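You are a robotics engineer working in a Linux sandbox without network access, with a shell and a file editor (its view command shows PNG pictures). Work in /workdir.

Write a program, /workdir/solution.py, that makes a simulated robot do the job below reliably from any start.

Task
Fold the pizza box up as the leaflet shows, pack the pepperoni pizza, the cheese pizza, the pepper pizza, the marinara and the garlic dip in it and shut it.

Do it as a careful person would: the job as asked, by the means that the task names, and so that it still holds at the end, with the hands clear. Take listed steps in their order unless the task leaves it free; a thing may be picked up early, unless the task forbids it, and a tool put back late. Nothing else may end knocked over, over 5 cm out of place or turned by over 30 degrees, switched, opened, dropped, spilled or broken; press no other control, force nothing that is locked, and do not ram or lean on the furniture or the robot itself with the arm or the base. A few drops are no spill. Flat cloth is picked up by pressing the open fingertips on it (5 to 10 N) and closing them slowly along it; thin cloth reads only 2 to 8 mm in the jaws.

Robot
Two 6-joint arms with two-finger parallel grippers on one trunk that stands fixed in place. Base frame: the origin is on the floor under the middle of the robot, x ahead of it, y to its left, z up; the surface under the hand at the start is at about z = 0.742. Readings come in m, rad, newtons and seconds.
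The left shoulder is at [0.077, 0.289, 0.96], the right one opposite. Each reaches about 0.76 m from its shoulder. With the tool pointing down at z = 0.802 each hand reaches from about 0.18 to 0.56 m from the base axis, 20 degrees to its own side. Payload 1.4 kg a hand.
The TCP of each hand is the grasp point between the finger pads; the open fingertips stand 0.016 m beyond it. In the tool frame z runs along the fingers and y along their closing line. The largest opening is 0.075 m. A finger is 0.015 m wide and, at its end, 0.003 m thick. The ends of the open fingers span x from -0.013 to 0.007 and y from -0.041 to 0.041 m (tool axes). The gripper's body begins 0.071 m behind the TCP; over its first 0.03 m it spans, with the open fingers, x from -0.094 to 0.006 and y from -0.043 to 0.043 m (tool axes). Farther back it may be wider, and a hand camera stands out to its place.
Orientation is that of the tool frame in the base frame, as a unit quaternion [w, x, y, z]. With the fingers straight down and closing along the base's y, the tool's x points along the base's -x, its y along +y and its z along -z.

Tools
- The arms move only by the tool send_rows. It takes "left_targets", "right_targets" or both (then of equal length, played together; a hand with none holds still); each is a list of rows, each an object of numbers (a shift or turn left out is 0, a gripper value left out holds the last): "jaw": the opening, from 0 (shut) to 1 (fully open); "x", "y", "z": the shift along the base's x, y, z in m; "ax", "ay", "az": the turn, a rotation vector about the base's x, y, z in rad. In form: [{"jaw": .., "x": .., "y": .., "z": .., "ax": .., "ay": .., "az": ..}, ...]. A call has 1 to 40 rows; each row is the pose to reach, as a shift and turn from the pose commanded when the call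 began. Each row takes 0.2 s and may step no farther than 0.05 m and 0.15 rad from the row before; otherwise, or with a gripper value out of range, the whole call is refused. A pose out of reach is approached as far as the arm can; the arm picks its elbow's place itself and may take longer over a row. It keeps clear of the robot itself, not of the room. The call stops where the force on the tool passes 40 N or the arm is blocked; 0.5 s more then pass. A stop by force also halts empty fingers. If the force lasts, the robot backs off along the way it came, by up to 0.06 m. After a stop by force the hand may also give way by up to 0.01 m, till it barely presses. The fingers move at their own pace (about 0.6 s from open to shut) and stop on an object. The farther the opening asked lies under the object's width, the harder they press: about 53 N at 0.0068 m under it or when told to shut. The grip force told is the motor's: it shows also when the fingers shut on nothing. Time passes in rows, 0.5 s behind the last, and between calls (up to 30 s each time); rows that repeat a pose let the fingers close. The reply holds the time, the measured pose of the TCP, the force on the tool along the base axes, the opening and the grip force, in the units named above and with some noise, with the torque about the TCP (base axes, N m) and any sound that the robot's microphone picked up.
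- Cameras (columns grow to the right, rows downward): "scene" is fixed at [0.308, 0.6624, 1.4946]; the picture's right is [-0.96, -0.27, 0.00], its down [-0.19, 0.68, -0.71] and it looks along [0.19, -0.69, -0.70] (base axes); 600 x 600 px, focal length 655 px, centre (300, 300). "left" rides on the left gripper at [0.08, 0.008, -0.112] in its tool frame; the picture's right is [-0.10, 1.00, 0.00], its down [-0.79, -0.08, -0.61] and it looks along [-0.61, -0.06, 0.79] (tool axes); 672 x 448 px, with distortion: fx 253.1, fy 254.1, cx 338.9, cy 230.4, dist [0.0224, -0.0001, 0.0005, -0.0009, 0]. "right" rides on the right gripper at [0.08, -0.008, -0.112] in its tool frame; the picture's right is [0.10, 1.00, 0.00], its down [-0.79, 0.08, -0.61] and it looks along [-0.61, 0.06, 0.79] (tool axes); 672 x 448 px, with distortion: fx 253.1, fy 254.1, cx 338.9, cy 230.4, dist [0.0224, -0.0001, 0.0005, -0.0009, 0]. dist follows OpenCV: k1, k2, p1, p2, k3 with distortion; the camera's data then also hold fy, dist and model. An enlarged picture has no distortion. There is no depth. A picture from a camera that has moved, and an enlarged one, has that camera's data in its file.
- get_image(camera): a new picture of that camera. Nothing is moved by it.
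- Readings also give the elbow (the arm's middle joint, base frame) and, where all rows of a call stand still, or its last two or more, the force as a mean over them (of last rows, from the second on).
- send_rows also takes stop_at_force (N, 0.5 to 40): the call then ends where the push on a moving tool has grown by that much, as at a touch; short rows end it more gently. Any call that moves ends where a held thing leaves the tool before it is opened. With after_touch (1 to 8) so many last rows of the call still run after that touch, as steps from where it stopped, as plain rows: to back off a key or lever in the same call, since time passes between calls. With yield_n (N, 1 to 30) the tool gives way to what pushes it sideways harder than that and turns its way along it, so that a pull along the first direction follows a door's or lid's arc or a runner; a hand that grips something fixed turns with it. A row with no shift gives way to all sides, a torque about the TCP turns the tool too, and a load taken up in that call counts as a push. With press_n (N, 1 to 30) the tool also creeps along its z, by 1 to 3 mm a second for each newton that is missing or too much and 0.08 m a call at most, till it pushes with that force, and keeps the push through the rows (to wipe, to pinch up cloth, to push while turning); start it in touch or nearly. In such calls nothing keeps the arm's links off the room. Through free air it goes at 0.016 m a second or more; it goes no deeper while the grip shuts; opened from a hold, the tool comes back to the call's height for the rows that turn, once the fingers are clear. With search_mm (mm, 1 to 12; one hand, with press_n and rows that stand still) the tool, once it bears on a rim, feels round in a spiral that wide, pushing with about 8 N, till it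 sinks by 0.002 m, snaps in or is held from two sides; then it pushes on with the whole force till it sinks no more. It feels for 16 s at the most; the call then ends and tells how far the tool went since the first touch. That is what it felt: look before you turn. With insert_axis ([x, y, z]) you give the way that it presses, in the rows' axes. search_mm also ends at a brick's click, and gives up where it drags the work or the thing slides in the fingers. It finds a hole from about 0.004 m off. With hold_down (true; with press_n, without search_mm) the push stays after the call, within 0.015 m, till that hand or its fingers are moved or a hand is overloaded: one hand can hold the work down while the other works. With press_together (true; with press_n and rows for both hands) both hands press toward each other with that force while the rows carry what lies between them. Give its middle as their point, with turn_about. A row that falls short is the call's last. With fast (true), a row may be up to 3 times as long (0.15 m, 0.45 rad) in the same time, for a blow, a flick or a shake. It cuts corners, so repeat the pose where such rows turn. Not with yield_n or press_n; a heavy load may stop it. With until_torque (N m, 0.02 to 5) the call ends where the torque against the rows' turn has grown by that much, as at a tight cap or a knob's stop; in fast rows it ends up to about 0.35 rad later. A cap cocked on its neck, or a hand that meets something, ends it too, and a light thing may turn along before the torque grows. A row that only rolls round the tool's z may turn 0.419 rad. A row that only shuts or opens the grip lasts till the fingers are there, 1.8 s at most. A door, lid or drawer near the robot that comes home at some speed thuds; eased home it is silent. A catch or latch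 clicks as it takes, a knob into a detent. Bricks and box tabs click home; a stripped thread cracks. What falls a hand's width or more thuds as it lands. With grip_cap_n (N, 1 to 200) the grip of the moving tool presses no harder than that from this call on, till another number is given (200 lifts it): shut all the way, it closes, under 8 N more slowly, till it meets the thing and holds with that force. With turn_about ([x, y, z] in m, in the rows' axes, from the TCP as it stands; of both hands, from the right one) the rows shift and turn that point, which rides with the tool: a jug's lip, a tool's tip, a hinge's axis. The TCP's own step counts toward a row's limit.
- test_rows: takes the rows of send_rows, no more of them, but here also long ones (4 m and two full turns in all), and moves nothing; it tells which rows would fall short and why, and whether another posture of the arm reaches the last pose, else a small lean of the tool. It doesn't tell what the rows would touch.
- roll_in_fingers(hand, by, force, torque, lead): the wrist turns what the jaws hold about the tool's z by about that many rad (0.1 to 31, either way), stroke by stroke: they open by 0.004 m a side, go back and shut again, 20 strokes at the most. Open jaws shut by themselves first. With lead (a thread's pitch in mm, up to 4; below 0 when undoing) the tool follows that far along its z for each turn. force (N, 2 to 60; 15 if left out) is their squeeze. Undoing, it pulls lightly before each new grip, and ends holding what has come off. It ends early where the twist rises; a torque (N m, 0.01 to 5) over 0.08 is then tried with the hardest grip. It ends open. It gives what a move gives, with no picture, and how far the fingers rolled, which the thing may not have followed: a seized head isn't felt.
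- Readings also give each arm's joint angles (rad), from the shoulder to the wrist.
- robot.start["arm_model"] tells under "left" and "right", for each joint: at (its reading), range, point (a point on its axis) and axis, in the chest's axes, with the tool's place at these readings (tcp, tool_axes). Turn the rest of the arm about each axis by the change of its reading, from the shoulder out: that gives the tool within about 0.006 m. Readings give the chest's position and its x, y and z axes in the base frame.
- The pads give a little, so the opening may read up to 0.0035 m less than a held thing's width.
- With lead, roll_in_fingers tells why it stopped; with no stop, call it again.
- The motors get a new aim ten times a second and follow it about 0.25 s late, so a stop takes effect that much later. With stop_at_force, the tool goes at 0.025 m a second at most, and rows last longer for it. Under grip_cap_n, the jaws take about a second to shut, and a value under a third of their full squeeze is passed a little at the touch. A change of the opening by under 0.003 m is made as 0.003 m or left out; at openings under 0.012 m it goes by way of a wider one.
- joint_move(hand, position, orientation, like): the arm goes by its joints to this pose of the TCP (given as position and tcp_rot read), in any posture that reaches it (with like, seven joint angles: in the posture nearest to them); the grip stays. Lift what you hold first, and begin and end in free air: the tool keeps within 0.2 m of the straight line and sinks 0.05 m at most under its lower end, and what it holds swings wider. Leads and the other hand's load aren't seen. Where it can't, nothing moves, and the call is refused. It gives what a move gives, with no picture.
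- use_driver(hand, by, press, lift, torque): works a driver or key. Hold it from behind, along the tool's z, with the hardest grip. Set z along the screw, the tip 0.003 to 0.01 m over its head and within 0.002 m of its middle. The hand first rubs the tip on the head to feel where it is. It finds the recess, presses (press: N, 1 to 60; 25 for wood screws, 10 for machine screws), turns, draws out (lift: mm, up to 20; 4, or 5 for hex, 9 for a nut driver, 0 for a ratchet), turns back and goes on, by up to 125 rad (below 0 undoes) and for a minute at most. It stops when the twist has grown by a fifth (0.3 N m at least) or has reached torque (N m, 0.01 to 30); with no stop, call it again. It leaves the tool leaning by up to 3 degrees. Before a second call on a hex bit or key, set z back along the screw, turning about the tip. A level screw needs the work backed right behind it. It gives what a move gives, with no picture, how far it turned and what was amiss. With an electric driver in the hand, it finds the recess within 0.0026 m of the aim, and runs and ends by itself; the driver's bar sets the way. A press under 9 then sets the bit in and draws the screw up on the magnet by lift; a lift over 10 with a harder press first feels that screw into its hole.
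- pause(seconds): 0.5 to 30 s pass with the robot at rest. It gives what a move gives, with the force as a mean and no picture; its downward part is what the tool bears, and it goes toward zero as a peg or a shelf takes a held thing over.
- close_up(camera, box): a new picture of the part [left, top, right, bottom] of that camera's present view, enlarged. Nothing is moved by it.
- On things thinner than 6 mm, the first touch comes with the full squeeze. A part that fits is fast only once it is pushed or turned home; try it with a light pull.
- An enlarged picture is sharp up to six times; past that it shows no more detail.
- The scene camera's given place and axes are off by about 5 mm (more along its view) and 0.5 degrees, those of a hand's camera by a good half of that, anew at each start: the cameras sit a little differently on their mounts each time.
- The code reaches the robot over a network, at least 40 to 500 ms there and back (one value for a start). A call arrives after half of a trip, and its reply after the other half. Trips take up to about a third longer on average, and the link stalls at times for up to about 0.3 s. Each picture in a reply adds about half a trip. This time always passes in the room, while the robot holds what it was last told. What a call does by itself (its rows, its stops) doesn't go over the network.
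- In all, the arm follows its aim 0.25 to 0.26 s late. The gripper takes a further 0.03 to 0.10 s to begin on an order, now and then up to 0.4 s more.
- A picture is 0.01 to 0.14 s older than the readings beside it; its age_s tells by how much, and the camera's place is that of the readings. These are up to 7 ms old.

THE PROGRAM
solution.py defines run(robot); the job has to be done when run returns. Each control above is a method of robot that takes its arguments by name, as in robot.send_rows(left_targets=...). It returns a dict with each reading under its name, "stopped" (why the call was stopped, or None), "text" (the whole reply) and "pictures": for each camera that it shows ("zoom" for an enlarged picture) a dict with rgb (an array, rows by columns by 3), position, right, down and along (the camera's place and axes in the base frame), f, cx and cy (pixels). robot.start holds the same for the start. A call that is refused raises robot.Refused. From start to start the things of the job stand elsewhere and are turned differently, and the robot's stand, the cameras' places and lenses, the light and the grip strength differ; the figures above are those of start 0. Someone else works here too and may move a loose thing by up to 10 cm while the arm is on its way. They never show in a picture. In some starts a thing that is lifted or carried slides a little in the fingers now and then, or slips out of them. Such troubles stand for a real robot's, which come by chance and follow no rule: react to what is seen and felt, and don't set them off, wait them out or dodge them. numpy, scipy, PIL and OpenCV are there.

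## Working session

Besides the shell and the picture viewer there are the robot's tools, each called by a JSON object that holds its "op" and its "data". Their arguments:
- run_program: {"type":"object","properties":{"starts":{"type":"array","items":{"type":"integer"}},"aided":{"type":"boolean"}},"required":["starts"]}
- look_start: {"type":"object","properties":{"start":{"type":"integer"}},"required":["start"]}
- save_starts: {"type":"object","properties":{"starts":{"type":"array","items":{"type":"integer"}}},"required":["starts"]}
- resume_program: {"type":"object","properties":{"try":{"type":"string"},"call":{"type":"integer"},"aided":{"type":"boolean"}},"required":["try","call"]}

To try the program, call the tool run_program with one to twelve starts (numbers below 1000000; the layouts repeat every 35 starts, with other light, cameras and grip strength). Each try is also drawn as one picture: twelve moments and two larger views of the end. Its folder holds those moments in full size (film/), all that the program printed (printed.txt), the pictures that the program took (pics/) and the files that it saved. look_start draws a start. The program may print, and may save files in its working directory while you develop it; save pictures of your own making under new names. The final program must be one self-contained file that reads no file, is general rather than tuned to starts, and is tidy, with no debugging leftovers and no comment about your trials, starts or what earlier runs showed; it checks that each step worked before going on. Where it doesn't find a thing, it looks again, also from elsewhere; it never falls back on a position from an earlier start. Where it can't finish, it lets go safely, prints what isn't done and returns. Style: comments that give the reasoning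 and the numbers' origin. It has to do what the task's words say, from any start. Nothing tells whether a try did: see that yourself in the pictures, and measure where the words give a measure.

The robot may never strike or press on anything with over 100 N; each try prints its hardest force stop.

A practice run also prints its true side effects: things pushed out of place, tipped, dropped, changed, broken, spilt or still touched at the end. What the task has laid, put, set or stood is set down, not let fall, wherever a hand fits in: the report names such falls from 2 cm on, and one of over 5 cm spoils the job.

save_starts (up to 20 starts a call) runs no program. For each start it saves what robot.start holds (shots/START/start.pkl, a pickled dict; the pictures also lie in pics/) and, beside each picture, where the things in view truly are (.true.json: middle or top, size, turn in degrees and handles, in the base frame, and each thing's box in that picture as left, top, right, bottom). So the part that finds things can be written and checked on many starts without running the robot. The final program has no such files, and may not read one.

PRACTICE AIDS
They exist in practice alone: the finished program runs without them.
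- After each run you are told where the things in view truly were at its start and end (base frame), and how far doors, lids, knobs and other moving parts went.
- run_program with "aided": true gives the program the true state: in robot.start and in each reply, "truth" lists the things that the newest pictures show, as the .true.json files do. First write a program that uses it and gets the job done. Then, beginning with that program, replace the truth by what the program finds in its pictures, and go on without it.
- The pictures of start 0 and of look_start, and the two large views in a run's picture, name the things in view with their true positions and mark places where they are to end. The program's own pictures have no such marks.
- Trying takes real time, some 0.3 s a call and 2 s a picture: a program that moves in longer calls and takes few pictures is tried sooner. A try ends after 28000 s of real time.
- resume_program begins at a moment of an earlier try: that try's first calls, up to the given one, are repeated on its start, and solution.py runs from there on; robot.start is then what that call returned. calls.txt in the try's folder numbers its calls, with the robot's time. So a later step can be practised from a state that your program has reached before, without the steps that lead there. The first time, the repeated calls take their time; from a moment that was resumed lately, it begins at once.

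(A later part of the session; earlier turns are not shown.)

```bash
cd /workdir && cat src/06_belief.py
```

```text
# ---------------------------------------------------------------------------------------------
# One Kalman filter for the box's pose, its crease angles, and the errors of arms and cameras.
# The box itself is the calibration target: every picture of it also tells where that hand is.
# ---------------------------------------------------------------------------------------------

def small_motion(values):
    """The pose for a shift (mm) and a rotation vector (degrees)."""
    return pose(values[:3], turn(np.radians(values[3:])))


def twists(frame):
    """(velocity at the origin, spin) for a mm along, and a degree about, each axis of a frame."""
    axes = frame[:3, :3].T
    return np.r_[np.c_[axes, np.zeros((3, 3))], hinge_twists(frame[:3, 3], axes)]


def hinge_twists(points, axes):
    return np.radians(np.c_[np.cross(points, axes), axes])


class Belief:
    # Standard deviations (mm, degrees) before anything has been seen, after the robot's data.
    # "play" is what the model leaves out; it is drawn anew for each picture.
    ARM_SPREAD = {"joints": [1.2, 1.2, 1.2, 3, 2, 2], "foot": [8, 4, 3, 0.8, 0.8, 0.1],
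                  "mount": [3, 3, 3, 0.3, 0.3, 0.3], "play": [0.5, 0.5, 0.5, 0.2, 0.2, 0.2]}
    # Creases in a row are sought together, over these angles.
    ROWS = [("front", "top", "inner"), ("back", "lid")]
    RANGES = {"front": range(0, 97, 6), "top": (3, 35, 82), "inner": range(0, 131, 8),
              "back": range(0, 91, 6), "lid": range(-9, 100, 3)}
    WRIST_SAG = 0.0075    # degrees that the wrist's hinge gives per mm of the hand's overhang

    def __init__(self, start, chains):
        self.chains, self.reading = chains, start
        self.locked = set()    # the creases that the front wall's tabs hold fast
        spread = {"box": [15, 15, 8, 0.01, 0.01, 3], "scene": [5, 5, 10, 0.5, 0.5, 0.5]}
        spread.update({name: [0.01] for name in CREASES})
        spread.update({(hand, name): values for hand in HANDS for name, values in self.ARM_SPREAD.items()})
        ends = np.cumsum([len(values) for values in spread.values()])
        self.part = {name: np.arange(end - len(values), end) for (name, values), end in zip(spread.items(), ends)}
        self.state = np.zeros(ends[-1])
        self.covariance = np.diag(np.concatenate(list(spread.values())) ** 2.0)

    def __getitem__(self, name):
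        values = self.state[self.part[name]]
        return values if len(values) > 1 else values[0]

    def spread(self, name):
        return np.sqrt(self.covariance[self.part[name], self.part[name]]).squeeze()

    def loosen(self, name, spread):
        self.covariance[self.part[name], self.part[name]] += np.square(spread)

    def assume(self, name, value, spread):
        """Forget what was known about a part of the state."""
        self.state[self.part[name]] = value
        self.covariance[self.part[name]] = self.covariance[:, self.part[name]] = 0
        self.loosen(name, spread)

    def vague(self):
        return [name for name in CREASES if self.spread(name) > 8]

    def box_may_slide(self, distance):
        self.loosen("box", [distance, distance, 0, 0, 0, distance / 2])

    @property
    def box(self):
        return small_motion(self["box"])

    def put_box(self, place):
        self.state[self.part["box"][[0, 1, 5]]] = *place[:2, 3], yaw_of(place)

    @property
    def angles(self):
        return {name: self[name] for name in CREASES}

    def panel(self, name, changes):
        """A panel's pose, were some crease angles or the box's pose different."""
        if name == "base":
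            return changes["box"] if "box" in changes else self.box
        return self.panel(PANELS[name][0], changes) @ hinged(name, changes[name] if name in changes else self[name])

    def panels(self, changes):
        box = changes.get("box", self.box)
        return {name: box @ frame for name, frame in panel_poses({**self.angles, **changes}).items()}

    def edges(self, changes):
        """The points of the blank's edges, were some crease angles or the box's pose different."""
        frames = np.array(list(self.panels(changes).values()))[EDGE_PANEL]
        return np.einsum("nij,nj->ni", frames[:, :3, :3], EDGE_POINT) + frames[:, :3, 3]

    def joints(self, hand):
        return self.chains[hand].solve(read_pose(self.reading, hand))    # finer than their own readings

    def gap(self, hand):
        return 1000 * self.reading[hand + "_finger_gap"]

    def offsets(self, hand, joints):
        """By how much the joints truly stand beyond their readings."""
        offsets = self[hand, "joints"]
        offsets[3] += self.WRIST_SAG * (74 + 56 * np.sin(joints[4])) * np.sin(joints[1:4].sum())
        return np.radians(offsets)

    def foot(self, hand):
        """The motion that takes an arm's base from its stated pose to its true one."""
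        point = self.chains[hand].points[0]
        return pose(point) @ small_motion(self[hand, "foot"]) @ pose(-point)

    def tool_at(self, hand, joints):
        """The tool's true pose at these joint readings."""
        return self.foot(hand) @ self.chains[hand].forward(joints + self.offsets(hand, joints))[0]

    def joints_for(self, hand, tool):
        joints = self.chains[hand].solve(inverse(self.foot(hand)) @ tool)
        return joints - self.offsets(hand, joints - self.offsets(hand, joints))

    def tool(self, hand):
        return self.tool_at(hand, self.joints(hand))

    def camera(self, view):
        """The true pose of a view's camera, and its twist for each entry of the state."""
        slopes, hand = np.zeros((len(self.state), 6)), view.camera
        if hand == "scene":
            slopes[self.part["scene"]] = twists(view.stated)
            return view.stated @ small_motion(self["scene"]), slopes
        tool = self.tool(hand) @ small_motion(self[hand, "play"])
        camera = tool @ self.mount(view)
        _, points, axes = self.chains[hand].forward(self.joints(hand))
        for name, rows in (("joints", hinge_twists(points, axes)), ("foot", twists(pose(points[0]))),
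                           ("mount", twists(camera)), ("play", twists(tool))):
            slopes[self.part[hand, name]] = rows
        return camera, slopes

    def mount(self, view):
        return inverse(read_pose(self.reading, view.camera)) @ view.stated @ small_motion(self[view.camera, "mount"])

    def measure(self, slopes, errors, spread):
        gain = self.covariance @ slopes.T @ np.linalg.inv(slopes @ self.covariance @ slopes.T
                                                          + spread ** 2 * np.eye(len(errors)))
        self.state = self.state + gain @ errors
        self.covariance = self.covariance - gain @ slopes @ self.covariance

    def see_fingertips(self, view):
        """Find a hand camera's mount from its own fingertips. Tells whether they were seen."""
        apex = self.gap(view.camera) / 2 + 1.7    # half a fingertip's thickness outside the gap
        tips = apply(inverse(self.mount(view)), [(6, apex, 15.5), (6, -apex, 15.5)])
        expected = view.project(tips)
        seen = [view.fingertip(pixel) for pixel in expected]
        if any(pixel is None for pixel in seen):
            return False
        slopes, errors = np.zeros((4, len(self.state))), (seen - expected).ravel()
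        slopes[:, self.part[view.camera, "mount"]] = np.transpose(
            [(view.project(apply(small_motion(-0.1 * step), tips)) - expected).ravel() / 0.1 for step in np.eye(6)])
        if errors @ np.linalg.solve(slopes @ self.covariance @ slopes.T + 0.25 * np.eye(4), errors) > 20:
            return False
        self.measure(slopes, errors, 0.5)
        return True

    def arm_solids(self, hand, joints=None):
        joints = self.joints(hand) if joints is None else joints
        links = link_solids(*self.chains[hand].forward(joints)[1:])
        return hand_solids(self.tool_at(hand, joints), self.gap(hand)) + links

    def robot_solids(self, camera):
        """The parts of the robot that may hide things from a camera."""
        solids = [(np.eye(4), block((-200, -400, 745), (145, 400, 865)))]
        for hand in HANDS:
            solids += hand_solids(self.tool(hand), self.gap(hand), False) if hand == camera else self.arm_solids(hand)
        return solids

    def box_solids(self):
        return list(zip(self.panels({}).values(), PANEL_SOLIDS))

    def outline(self, view, index, solids=None):
        """These points of the cut edges as a view should show them; with solids, only the visible ones."""
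        camera, slopes = self.camera(view)
        eye, to_camera = camera[:3, 3], inverse(camera)
        frames = np.array(list(self.panels({}).values()))
        frame = frames[EDGE_PANEL[index]]
        points = np.einsum("nij,nj->ni", frame[:, :3, :3], EDGE_POINT[index]) + frame[:, :3, 3]
        outward = np.einsum("nij,nj->ni", frame[:, :3, :3], EDGE_NORMAL[index])
        facing = np.sum(unit(eye - points) * frame[:, :3, 2], 1)
        face = frame[:, :3, 2] * np.sign(facing)[:, None]
        points = points + face * CARD / 2    # the rim of the face that is turned to the camera
        local = apply(to_camera, points)
        pixels = view.project(local)
        along = view.project(apply(to_camera, points + np.cross(face, outward))) - pixels
        normals = unit(along[:, ::-1] * [-1, 1])
        # Where the brown cut face shows, the edge is strong. Where it doesn't, card before card has no edge.
        cut = np.sum((view.project(apply(to_camera, points - face * CARD)) - pixels) * normals, 1) * ~EDGE_CREASED[index]
        keep = np.ones(len(index), bool)
        if solids is not None:
            creased, slot = EDGE_CREASED[index], EDGE_PANEL[index] == 0
            keep = (local[:, 2] > 25) & view.within(pixels) & ~(slot & (self["top"] > 60))
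            # Outer faces that look sideways are as dark as the table.
            keep &= np.where(facing < 0, (face[:, 2] > 0.5) | (cut > 1.2), ~creased)
            ends = points + 0.3 * face + 0.3 * outward
            for blocker, planes in solids:
                keep[keep] = ~hides(blocker, planes, eye, ends[keep], 3)
            bare = (cut < 0.5) & ~slot    # the table shows through the base's slots
            ends[bare] = 2 * (points + 3 * outward)[bare] - eye
            for blocker, planes in zip(frames, PANEL_SOLIDS):
                keep[keep] = ~hides(blocker, planes, eye, ends[keep], 0)
        return Outline(index[keep], points[keep], local[keep], pixels[keep], normals[keep], cut[keep] > 1.2,
                       np.minimum(np.linalg.norm(along[keep], axis=1), 1), camera, slopes, frames)

    def edge_slopes(self, view, line):
        """Pixels that each edge point moves across its edge, per unit of each entry of the state."""
        gradient = np.transpose([np.sum((view.project(line.local + 0.1 * step) - line.pixels) * line.normals, 1) / 0.1
                                 for step in np.eye(3)]) @ line.camera[:3, :3].T
        wrench = np.c_[gradient, np.cross(line.points, gradient)]
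        slopes = -wrench @ line.slopes.T
        slopes[:, self.part["box"]] = wrench @ twists(pose(self["box"][:3])).T
        for number, (name, (_, point, axis, _)) in enumerate(PANELS.items()):
            if name != "base":
                frame = line.frames[number]
                twist = hinge_twists(apply(frame, [(*point, 0)]), [frame[:3, :3] @ (*axis, 0)])
                slopes[:, self.part[name]] = wrench @ twist.T * CARRIES[number, EDGE_PANEL[line.index]][:, None]
        return slopes

    def support(self, view, line, blur=1.5):
        """For each edge point, from 0 to 1, how well the picture bears it out."""
        across, found = view.nearest(line.pixels, line.normals, line.strong, 2 * blur + 4)
        return found * np.exp(-0.5 * (across / blur) ** 2)

    def evidence(self, view, line, blur=1.5):
        """Edges that are seen count for a pose, those that are missing count against it."""
        return np.sum(line.weights * (self.support(view, line, blur) - 0.3))

    def sweep(self, view, names, solids):
        """Try creases at all angles, with a mild liking for the expected ones, and keep the best."""
        entries = np.concatenate([self.part[name] for name in names])
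        expected, spread = self.state[entries], np.array([self.spread(name) for name in names])
        edges, scores = np.flatnonzero(carried_edges(*names)), {}
        for angles in itertools.product(*(self.RANGES.get(name, range(-39, 150, 3)) for name in names)):
            self.state[entries] = angles
            scores[angles] = (self.evidence(view, self.outline(view, edges, solids), 3)
                              - 3 * np.log1p(0.5 * np.sum(((angles - expected) / spread) ** 2)))
        self.state[entries] = max(scores, key=scores.get)

    def refine(self, view, edges, prior, stiffness, solids):
        """Draw the state onto the picture's edges, by Gauss-Newton steps that trust ever less."""
        for round_, blur in enumerate((8, 5, 3, 2, 1.5, 1.2, 1.2)):
            line = self.outline(view, edges, solids) if round_ in (0, 3, 5) else self.outline(view, line.index)
            across, found = view.nearest(line.pixels, line.normals, line.strong, 2.5 * blur + 4)
            # Neighbouring points err together, so each counts as if it were 1.5 px off at least.
            weights = line.weights * found / (1 + (across / blur) ** 2) ** 2 / max(blur, 1.5) ** 2
            slopes = self.edge_slopes(view, line)
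            information = stiffness + slopes.T @ (slopes * weights[:, None])
            self.state = self.state + np.linalg.solve(
                information, slopes.T @ (weights * across) - stiffness @ (self.state - prior))
        change = self.state - prior
        score = self.evidence(view, self.outline(view, edges, solids)) - 0.5 * change @ stiffness @ change
        return score, self.state, information

    def fit(self, view, solids):
        """Fit the parts of the box whose shape is known, then seek each vague crease by itself.

        A crease stays vague unless its own edges are plainly seen.
        """
        for hand in HANDS:
            self.assume((hand, "play"), 0, self.ARM_SPREAD["play"])
        prior, stiffness = self.state.copy(), np.linalg.inv(self.covariance)
        vague = self.vague()
        edges = np.flatnonzero(~carried_edges(*vague))
        line = self.outline(view, edges, solids)
        # Edges only draw from nearby, so start from the most promising of many random states too.
        draws = np.random.default_rng(0).standard_normal((600, len(prior))) @ np.linalg.cholesky(self.covariance).T
        for name in vague:
            draws[:, self.part[name]] = 0
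        some = slice(None, None, 1 + len(line.index) // 120)
        shifts = draws @ self.edge_slopes(view, line)[some].T
        across, found = view.nearest(line.pixels[some] + shifts[..., None] * line.normals[some], line.normals[some],
                                     line.strong[some], 12)
        promise = (found * np.exp(-0.5 * (across / 5) ** 2)) @ line.weights[some]
        results = []
        for self.state in [prior, *(prior + draws[np.argsort(-promise)[:3]])]:
            results.append(self.refine(view, edges, prior, stiffness, solids))
        _, self.state, information = max(results, key=lambda result: result[0])
        for name in list(vague):
            row = [other for other in self.row_of(name) if other in vague]
            others = [other for other in vague if other not in row]
            if row[:1] != [name] or any(carries(other, name) for other in others):
                continue
            before = self.state.copy()
            self.sweep(view, row, solids)
            _, _, sharper = self.refine(view, np.flatnonzero(carried_edges(name) | ~carried_edges(*others)), prior, stiffness, solids)
            line = self.outline(view, np.flatnonzero(carried_edges(name)), solids)
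            borne = np.bincount(EDGE_PANEL[line.index], line.weights * (self.support(view, line) - 0.45), len(PANELS))
            plain = [other for other, best in zip(PANELS, np.maximum(borne, CARRIES @ borne)) if other in row and best > 2]
            if name in plain:
                vague, information = [other for other in vague if other not in plain], sharper
            else:
                self.state = before
        spreads = {name: self.spread(name) for name in vague}
        self.covariance = np.linalg.inv(information)
        self.covariance = (self.covariance + self.covariance.T) / 2
        for name, spread in spreads.items():
            self.assume(name, prior[self.part[name]], spread)

    def row_of(self, name):
        return next((row for row in self.ROWS if name in row), (name,))

    def see_box(self, view, least=0.75):
        """Take a picture in if the box can be made to fit it, and tell whether it could.

        The crease of a panel whose edges are missing is doubted and sought anew; failing that,
        the box's place is doubted.
        """
        state, covariance, vague = self.state, self.covariance, self.vague()
        solids, fits = self.robot_solids(view.camera), []
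        for slide, share in ((0, least), (12, 0.8)):
            doubted = set()
            for _ in range(3):
                self.state, self.covariance = state.copy(), covariance.copy()
                self.box_may_slide(slide)
                for name in set(CREASES) - self.locked:    # bent creases creep a little
                    self.loosen(name, 10 if name in doubted else 0.7 * (abs(self[name]) > 4))
                self.fit(view, solids)
                line = self.outline(view, np.flatnonzero(~carried_edges(*set(vague) & set(self.vague()))), solids)
                due, seen = (np.bincount(EDGE_PANEL[line.index], weights, len(PANELS))
                             for weights in (line.weights, line.weights * self.support(view, line)))
                self.share=seen.sum()/max(due.sum(),1);self.doubted=sorted(doubted);tell_fit(self,view)    # DEV
                sunk = self["box"][2] - self.edges({})[~carried_edges(*self.vague()), 2].min()
                if seen.sum() > max(max(share, 0.72 * bool(doubted)) * due.sum(), 15) and sunk < 12:
                    fits.append((seen.sum() - 0.3 * due.sum() - 2 * len(doubted), self.state, self.covariance))
                lacking = np.maximum(0.5 * due - seen, CARRIES @ (0.5 * due - seen))
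                missing = {other for name, lack in zip(CREASES, lacking[1:]) if lack > 2 for other in self.row_of(name)}
                if missing <= doubted | self.locked:
                    break
                doubted |= missing
            if fits:
                break
        _, self.state, self.covariance = max(fits, key=lambda fit: fit[0], default=(0, state, covariance))
        return bool(fits)


Outline = namedtuple("Outline", "index points local pixels normals strong weights camera slopes frames")
```

```bash
cd /workdir && cat src/14_main.py src/dev.py
```

```text
# ---------------------------------------------------------------------------------------------
# The job. Every step ends with a look at the box, and is repeated till that shows it done.
# ---------------------------------------------------------------------------------------------

def survey(cell):
    """Find the blank, and by it the errors of both arms and all cameras."""
    belief = cell.belief
    find_box(belief, cell.scene)
    for hand in HANDS:
        belief.see_fingertips(View(hand, cell.robot.start["pictures"][hand]))
    for hand, s in zip(HANDS, (1, -1)):
        cell.lane = belief.box
        cell.inspect(hand)
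        for point, heading in (((-40, s * 80, 0), s * 30), ((90, s * 70, 0), -s * 30), ((60, -s * 70, 0), -s * 60)):
            view = cell.view_of(hand, apply(belief.box, point), 200, heading)
            belief.see_fingertips(view)
            belief.see_box(view)
    cell.lane = belief.box
    for name in FOOD:
        if name not in cell.food:
            look_for(cell, name)


def lift_lid(cell, attempt):
    if cell.belief["back"] + cell.belief["lid"] < 22:
        tip_box(cell, "back", 60, 340, SETTING)
    raise_lid(cell)


# A step is done when its measure is good; after a second attempt, fair will do.
Job = namedtuple("Job", "text action measure good fair")


def jobs(cell):
    belief = cell.belief

    def angle(*names):
        return lambda: sum(belief[name] for name in names)

    # The ears must pass under the rolled front wall, and the lid's side flaps inside the walls.
    for side in HANDS:
        yield Job(f"fold the {side} side up", partial(fold_flap, cell, side, FARTHEST), angle(side), 82, 76)
    for ear in ("left front ear", "right front ear"):
        yield Job(f"fold the {ear} in", partial(fold_ear, cell, ear, 138), angle(ear), 70, 62)
    for ear in ("right back ear", "left back ear"):
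        yield Job(f"fold the {ear} in", partial(fold_ear, cell, ear, 152), angle(ear), 86, 84)
    yield Job("roll the front wall over and lock it", partial(fold_front, cell), lambda: bool(belief.locked), True, True)
    for side in HANDS:
        yield Job(f"fold the lid's {side} flap", partial(fold_flap, cell, side + " flap", FARTHEST), angle(side + " flap"), 86, 82)
    # The lip is left springy: its pressure on the inner wall is what keeps the lid shut.
    yield Job("fold the lid's front flap", partial(fold_flap, cell, "lip", 112), angle("lip"), 58, 50)
    yield Job("raise the back wall and the lid", partial(lift_lid, cell), angle("back", "lid"), 37, 33)
    for name in WAYS_IN:
        yield Job(f"pack the {name}", partial(pack, cell, name), partial(room_round, cell, name), -2, -10)
    yield Job("shut the lid", partial(shut_lid, cell), angle("back", "lid"), 175, 171)


def insist(cell, job):
    for attempt in range(5):
        try:
            job.action(attempt)
        except (Trouble, cell.robot.Refused) as trouble:
            print(f"Trouble when trying to {job.text}: {trouble}")
            note('TROUBLE',job.text,trouble)    # DEV
            cell.let_go()
            cell.belief.box_may_slide(12)
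            cell.inspect(cell.last_moved)
        note(f'JOB {job.text} #{attempt} -> {job.measure():.0f}')    # DEV
        if job.measure() >= (job.fair if attempt else job.good):
            return
    raise Trouble("five attempts have failed")


def run(robot):
    cell = Cell(robot)
    left_to_do = list(jobs(cell))
    try:
        survey(cell)
        while left_to_do:
            insist(cell, left_to_do[0])
            del left_to_do[0]
    except (Trouble, robot.Refused) as trouble:
        print(f"Stopped: {trouble}. Not done: {'; '.join(job.text for job in left_to_do)}.")
        cell.let_go()
    for hand in HANDS:
        with contextlib.suppress(Trouble, robot.Refused):
            cell.park(hand)

# ======================= development only =======================
import pickle as _pk, os as _os, time as _time
np.set_printoptions(precision=1,suppress=True,linewidth=220)
_log=open('log.txt','w'); _S={'n':0,'calls':0,'truth':{},'cell':None}
def note(*a):
    _log.write(' '.join(f'{x:.2f}' if isinstance(x,(float,np.floating)) else str(x) for x in a)+'\n');_log.flush()
_N={'left side':'left','right side':'right','front wall':'front','wall top':'top','inner wall':'inner','back wall':'back','left lid wing':'left flap','right lid wing':'right flap','front flap':'lip','lid flap':'lip'}
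def _sh(n): return {'left':'L','right':'R'}.get(n,''.join(w[0] for w in n.split()) if ' ' in n else n)
class Spy:
    def __init__(s,r): s._r=r; s.start=r.start; s.Refused=r.Refused; s._t(r.start)
    def _t(s,r):
        _S['truth']={_N.get(n:=x['name'].replace('pizza box ',''),n):x for x in r.get('truth',[])}
    def __getattr__(s,n):
        def f(**k):
            r=getattr(s._r,n)(**k);_S['calls']+=1;s._t(r)
            for l in r['text'].split('\n'):
                if any(w in l for w in('sound','click','heard','thud','left the','slip','reach','stopped')): note('  TEXT',l)
            return r
        return f
def truth(full=False):
    T=_S['truth'];b=T.get('pizza box')
    now={_sh(k):(f"{v['now']:.0f}" if abs(v['now'])>2.5 else '0') for k,v in sorted(T.items()) if 'now' in v}
    if b: now['box']='(%.0f %.0f %.0f y%.0f t%.0f)'%(*np.array(b['centre'])*1000,b['yaw']+90,b['tilt'])
    old=_S.setdefault('told',{});out=' '.join(f'{k}={v}' for k,v in now.items() if old.get(k,'0')!=v or(full and v!='0'));old.update(now)
    return 'T '+out if out else ''
def est(b): return f"E {b['box'][[0,1,2,5]]} "+' '.join(f'{_sh(k)}={b[k]:.0f}'+'?'*(k in b.vague()) for k in sorted(CREASES) if abs(b[k])>2.5)
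def show(cell,h,t='',finger=0):
    b=cell.belief;a=cell.arms[h];want=apply(inverse(b.box)@a.step.tool,TIP+(0,finger*a.step.gap/2,0));r=b.reading
    note(f"#{_S['calls']} {t} {h[0]} tip",cell.tip(h,finger),'err',cell.tip(h,finger)-want,'rot',np.degrees(rotvec(b.tool(h)[:3,:3]@a.step.tool[:3,:3].T))@b.box[:3,:3],'F',np.array(r[h+'_ft_force']),f"gap {b.gap(h):.1f}/{r[h+'_finger_force']:.1f}",truth())
def tell_fit(self,view):
    _S['q'].append(f'{self.share:.2f}'+','.join(map(_sh,self.doubted[:3])))
    im=view.rgb[...,::-1].copy();l=self.outline(view,np.arange(len(EDGE_POINT)),self.robot_solids(view.camera))
    for p,s in zip(l.pixels,self.support(view,l)): cv2.circle(im,(int(p[0]*8),int(p[1]*8)),7,(255,0,0) if s>.5 else (0,0,255),-1,cv2.LINE_AA,3)
    cv2.imwrite(f"fit_{_S['calls']:03}_{view.camera}.jpg",im)
_see=Belief.see_box
def _see_box(self,view,*a):
    n=f"{_S['calls']:03}_{view.camera}";_S['q']=[]
    pre=(self.state.copy(),self.covariance.copy(),{k:v for k,v in self.reading.items() if k!='pictures'})
    _pk.dump((pre,{k:v for k,v in view.__dict__.items() if k!='tree'},_S['truth'],{k:v for k,v in _S['start'].items() if k!='pictures'}),open(f'look_{n}.pkl','wb'))
    ok=_see(self,view,*a)
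    e,t=errs(self) if ok else "LOST",truth()
    if e or t or len(_S['q'])>1 or self.share<.85: note(f"  look {n} q={'/'.join(_S['q'])}",e,t)
    return ok
Belief.see_box=_see_box
def snap(cell,p=(0,0,20),r=130,cam='scene'):
    v=cell.close_up(apply(cell.belief.box,p),r) if cam=='scene' else cell.picture(cam)
    cv2.imwrite(f"snap_{_S['calls']:03}.jpg",v.rgb[...,::-1]);note('  snap',_S['calls'],truth())
def mark(cell,name):
    cell.belief.reading=cell.robot.pause(seconds=.5)
    d={k:v for k,v in cell.__dict__.items() if k not in('robot','belief','arms','scene')};d['_locked']=cell.belief.locked
    _pk.dump((_S['start'],cell.belief.state,cell.belief.covariance,{h:(a.command,a.joints,a.heading,tuple(a.step)) for h,a in cell.arms.items()},d,_S['calls']),open(f'mark_{name}.pkl','wb'))
    note('MARK',name,'call',_S['calls'],'t',cell.belief.reading['time'])
def begin(robot,saved=None):
    robot=Spy(robot);_S['start']=now=robot.start
    if saved is None: return Cell(robot)
    robot.start,x,P,arms,d,_S['calls']=_pk.load(open(saved,'rb'));_S['start']=robot.start
    cell=Cell(robot);cell.__dict__.update(d);b=cell.belief;b.state,b.covariance,b.reading=x,P,now;b.locked=d.get('_locked',set())
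    for h,a in cell.arms.items(): a.command,a.joints,a.heading,s=arms[h];a.step=Step(*s);a.step=a.step._replace(push=np.r_[a.step.push,0,0,0][:6])
    return cell
def zoomtip(cell,h,box=(270,140,410,233)):
    im=cell.robot.close_up(camera=h,box=list(box))['pictures']['zoom']['rgb'];cv2.imwrite(f"snap_{_S['calls']:03}.jpg",np.asarray(im)[...,::-1])
def brief(a):
    if isinstance(a,dict): return '{'+' '.join(f'{_sh(k)}:{brief(v)}' for k,v in a.items())+'}'
    if isinstance(a,(tuple,list)): return '('+' '.join(map(brief,a))+')'
    if isinstance(a,np.ndarray): return brief(list(a[:3,3] if len(a)==4 and a.ndim>1 else 100*a[:,2] if a.ndim>1 else a))
    return f'{a:.0f}' if isinstance(a,(float,np.floating)) else str(a)[:30]
def guarded(f):
    def run(robot):
        try: f(robot)
        except Exception:
            import traceback;note(traceback.format_exc()[-700:])
    return run
def errs(b):
    T=_S['truth'];out=[f"{_sh(k)}={b[k]:.0f}{'?'*(k in b.vague())}"+(f"({T[k]['now']:.0f})" if k in T else '') for k in CREASES if k in b.vague() or k in T and abs(b[k]-T[k]['now'])>3.5]
    if 'pizza box' in T:
        t=T['pizza box'];d=b['box'][[0,1,2,5]]-[*np.array(t['centre'])*1000,t['yaw']+90]
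        if np.abs(d-_S.get('d',0)).max()>2.5: out.append(f'dbox={d}');_S['d']=d
    elif not T: return est(b)
    return 'E '+' '.join(out) if out else ''
def play(robot,first=0,last=99,saved=None):
    cell=begin(robot,saved)
    if not saved: survey(cell);mark(cell,'0')
    for i,job in list(enumerate(jobs(cell)))[first:last]:
        insist(cell,job);mark(cell,str(i+1))
    return cell

F={'rough':0}
def tell_food(n,fits): F[n]=fits
def keep(cell,view):
    b=cell.belief
    pre=(b.state.copy(),b.covariance.copy(),{k:v for k,v in b.reading.items() if k!='pictures'})
    _pk.dump((pre,{k:v for k,v in view.__dict__.items() if k!='tree'},_S['truth'],{k:v for k,v in _S['start'].items() if k!='pictures'}),open(f"food_{_S['calls']:03}_{view.camera}.pkl",'wb'))
_nf=note_food
def note_food(cell,view,*a):
    keep(cell,view);r=_nf(cell,view,*a);T=_S['truth'];out=[];cv2.imwrite(f"food_{_S['calls']:03}.jpg",view.rgb[...,::-1])
    for n in sorted(r):
        s=n[:7].strip()+'%.2f'%max(f[0] for f in F[n])
        if n in T:
            c=np.array(T[n]['centre'])*1000-(0,0,T[n]['size'][2]*500);d=cell.food[n][:3,3]-c
            if n in cell.packed and 'pizza box' in T:
                t=T['pizza box'];q=apply(inverse(pose(np.array(t['centre'])*1000,rz(t['yaw']+90))),c);d=cell.packed[n][:3,3]-q
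                if np.abs(q-_S.get(n,0)).max()>2: s+=f"@{brief(q)}y{T[n]['yaw']-t['yaw']-90:.0f}";_S[n]=q
            if np.abs(d).max()>3.5: s+='d'+brief(d)
        out.append(s)
    note(f"  food {_S['calls']}{view.camera[0]}",*out);return r
```

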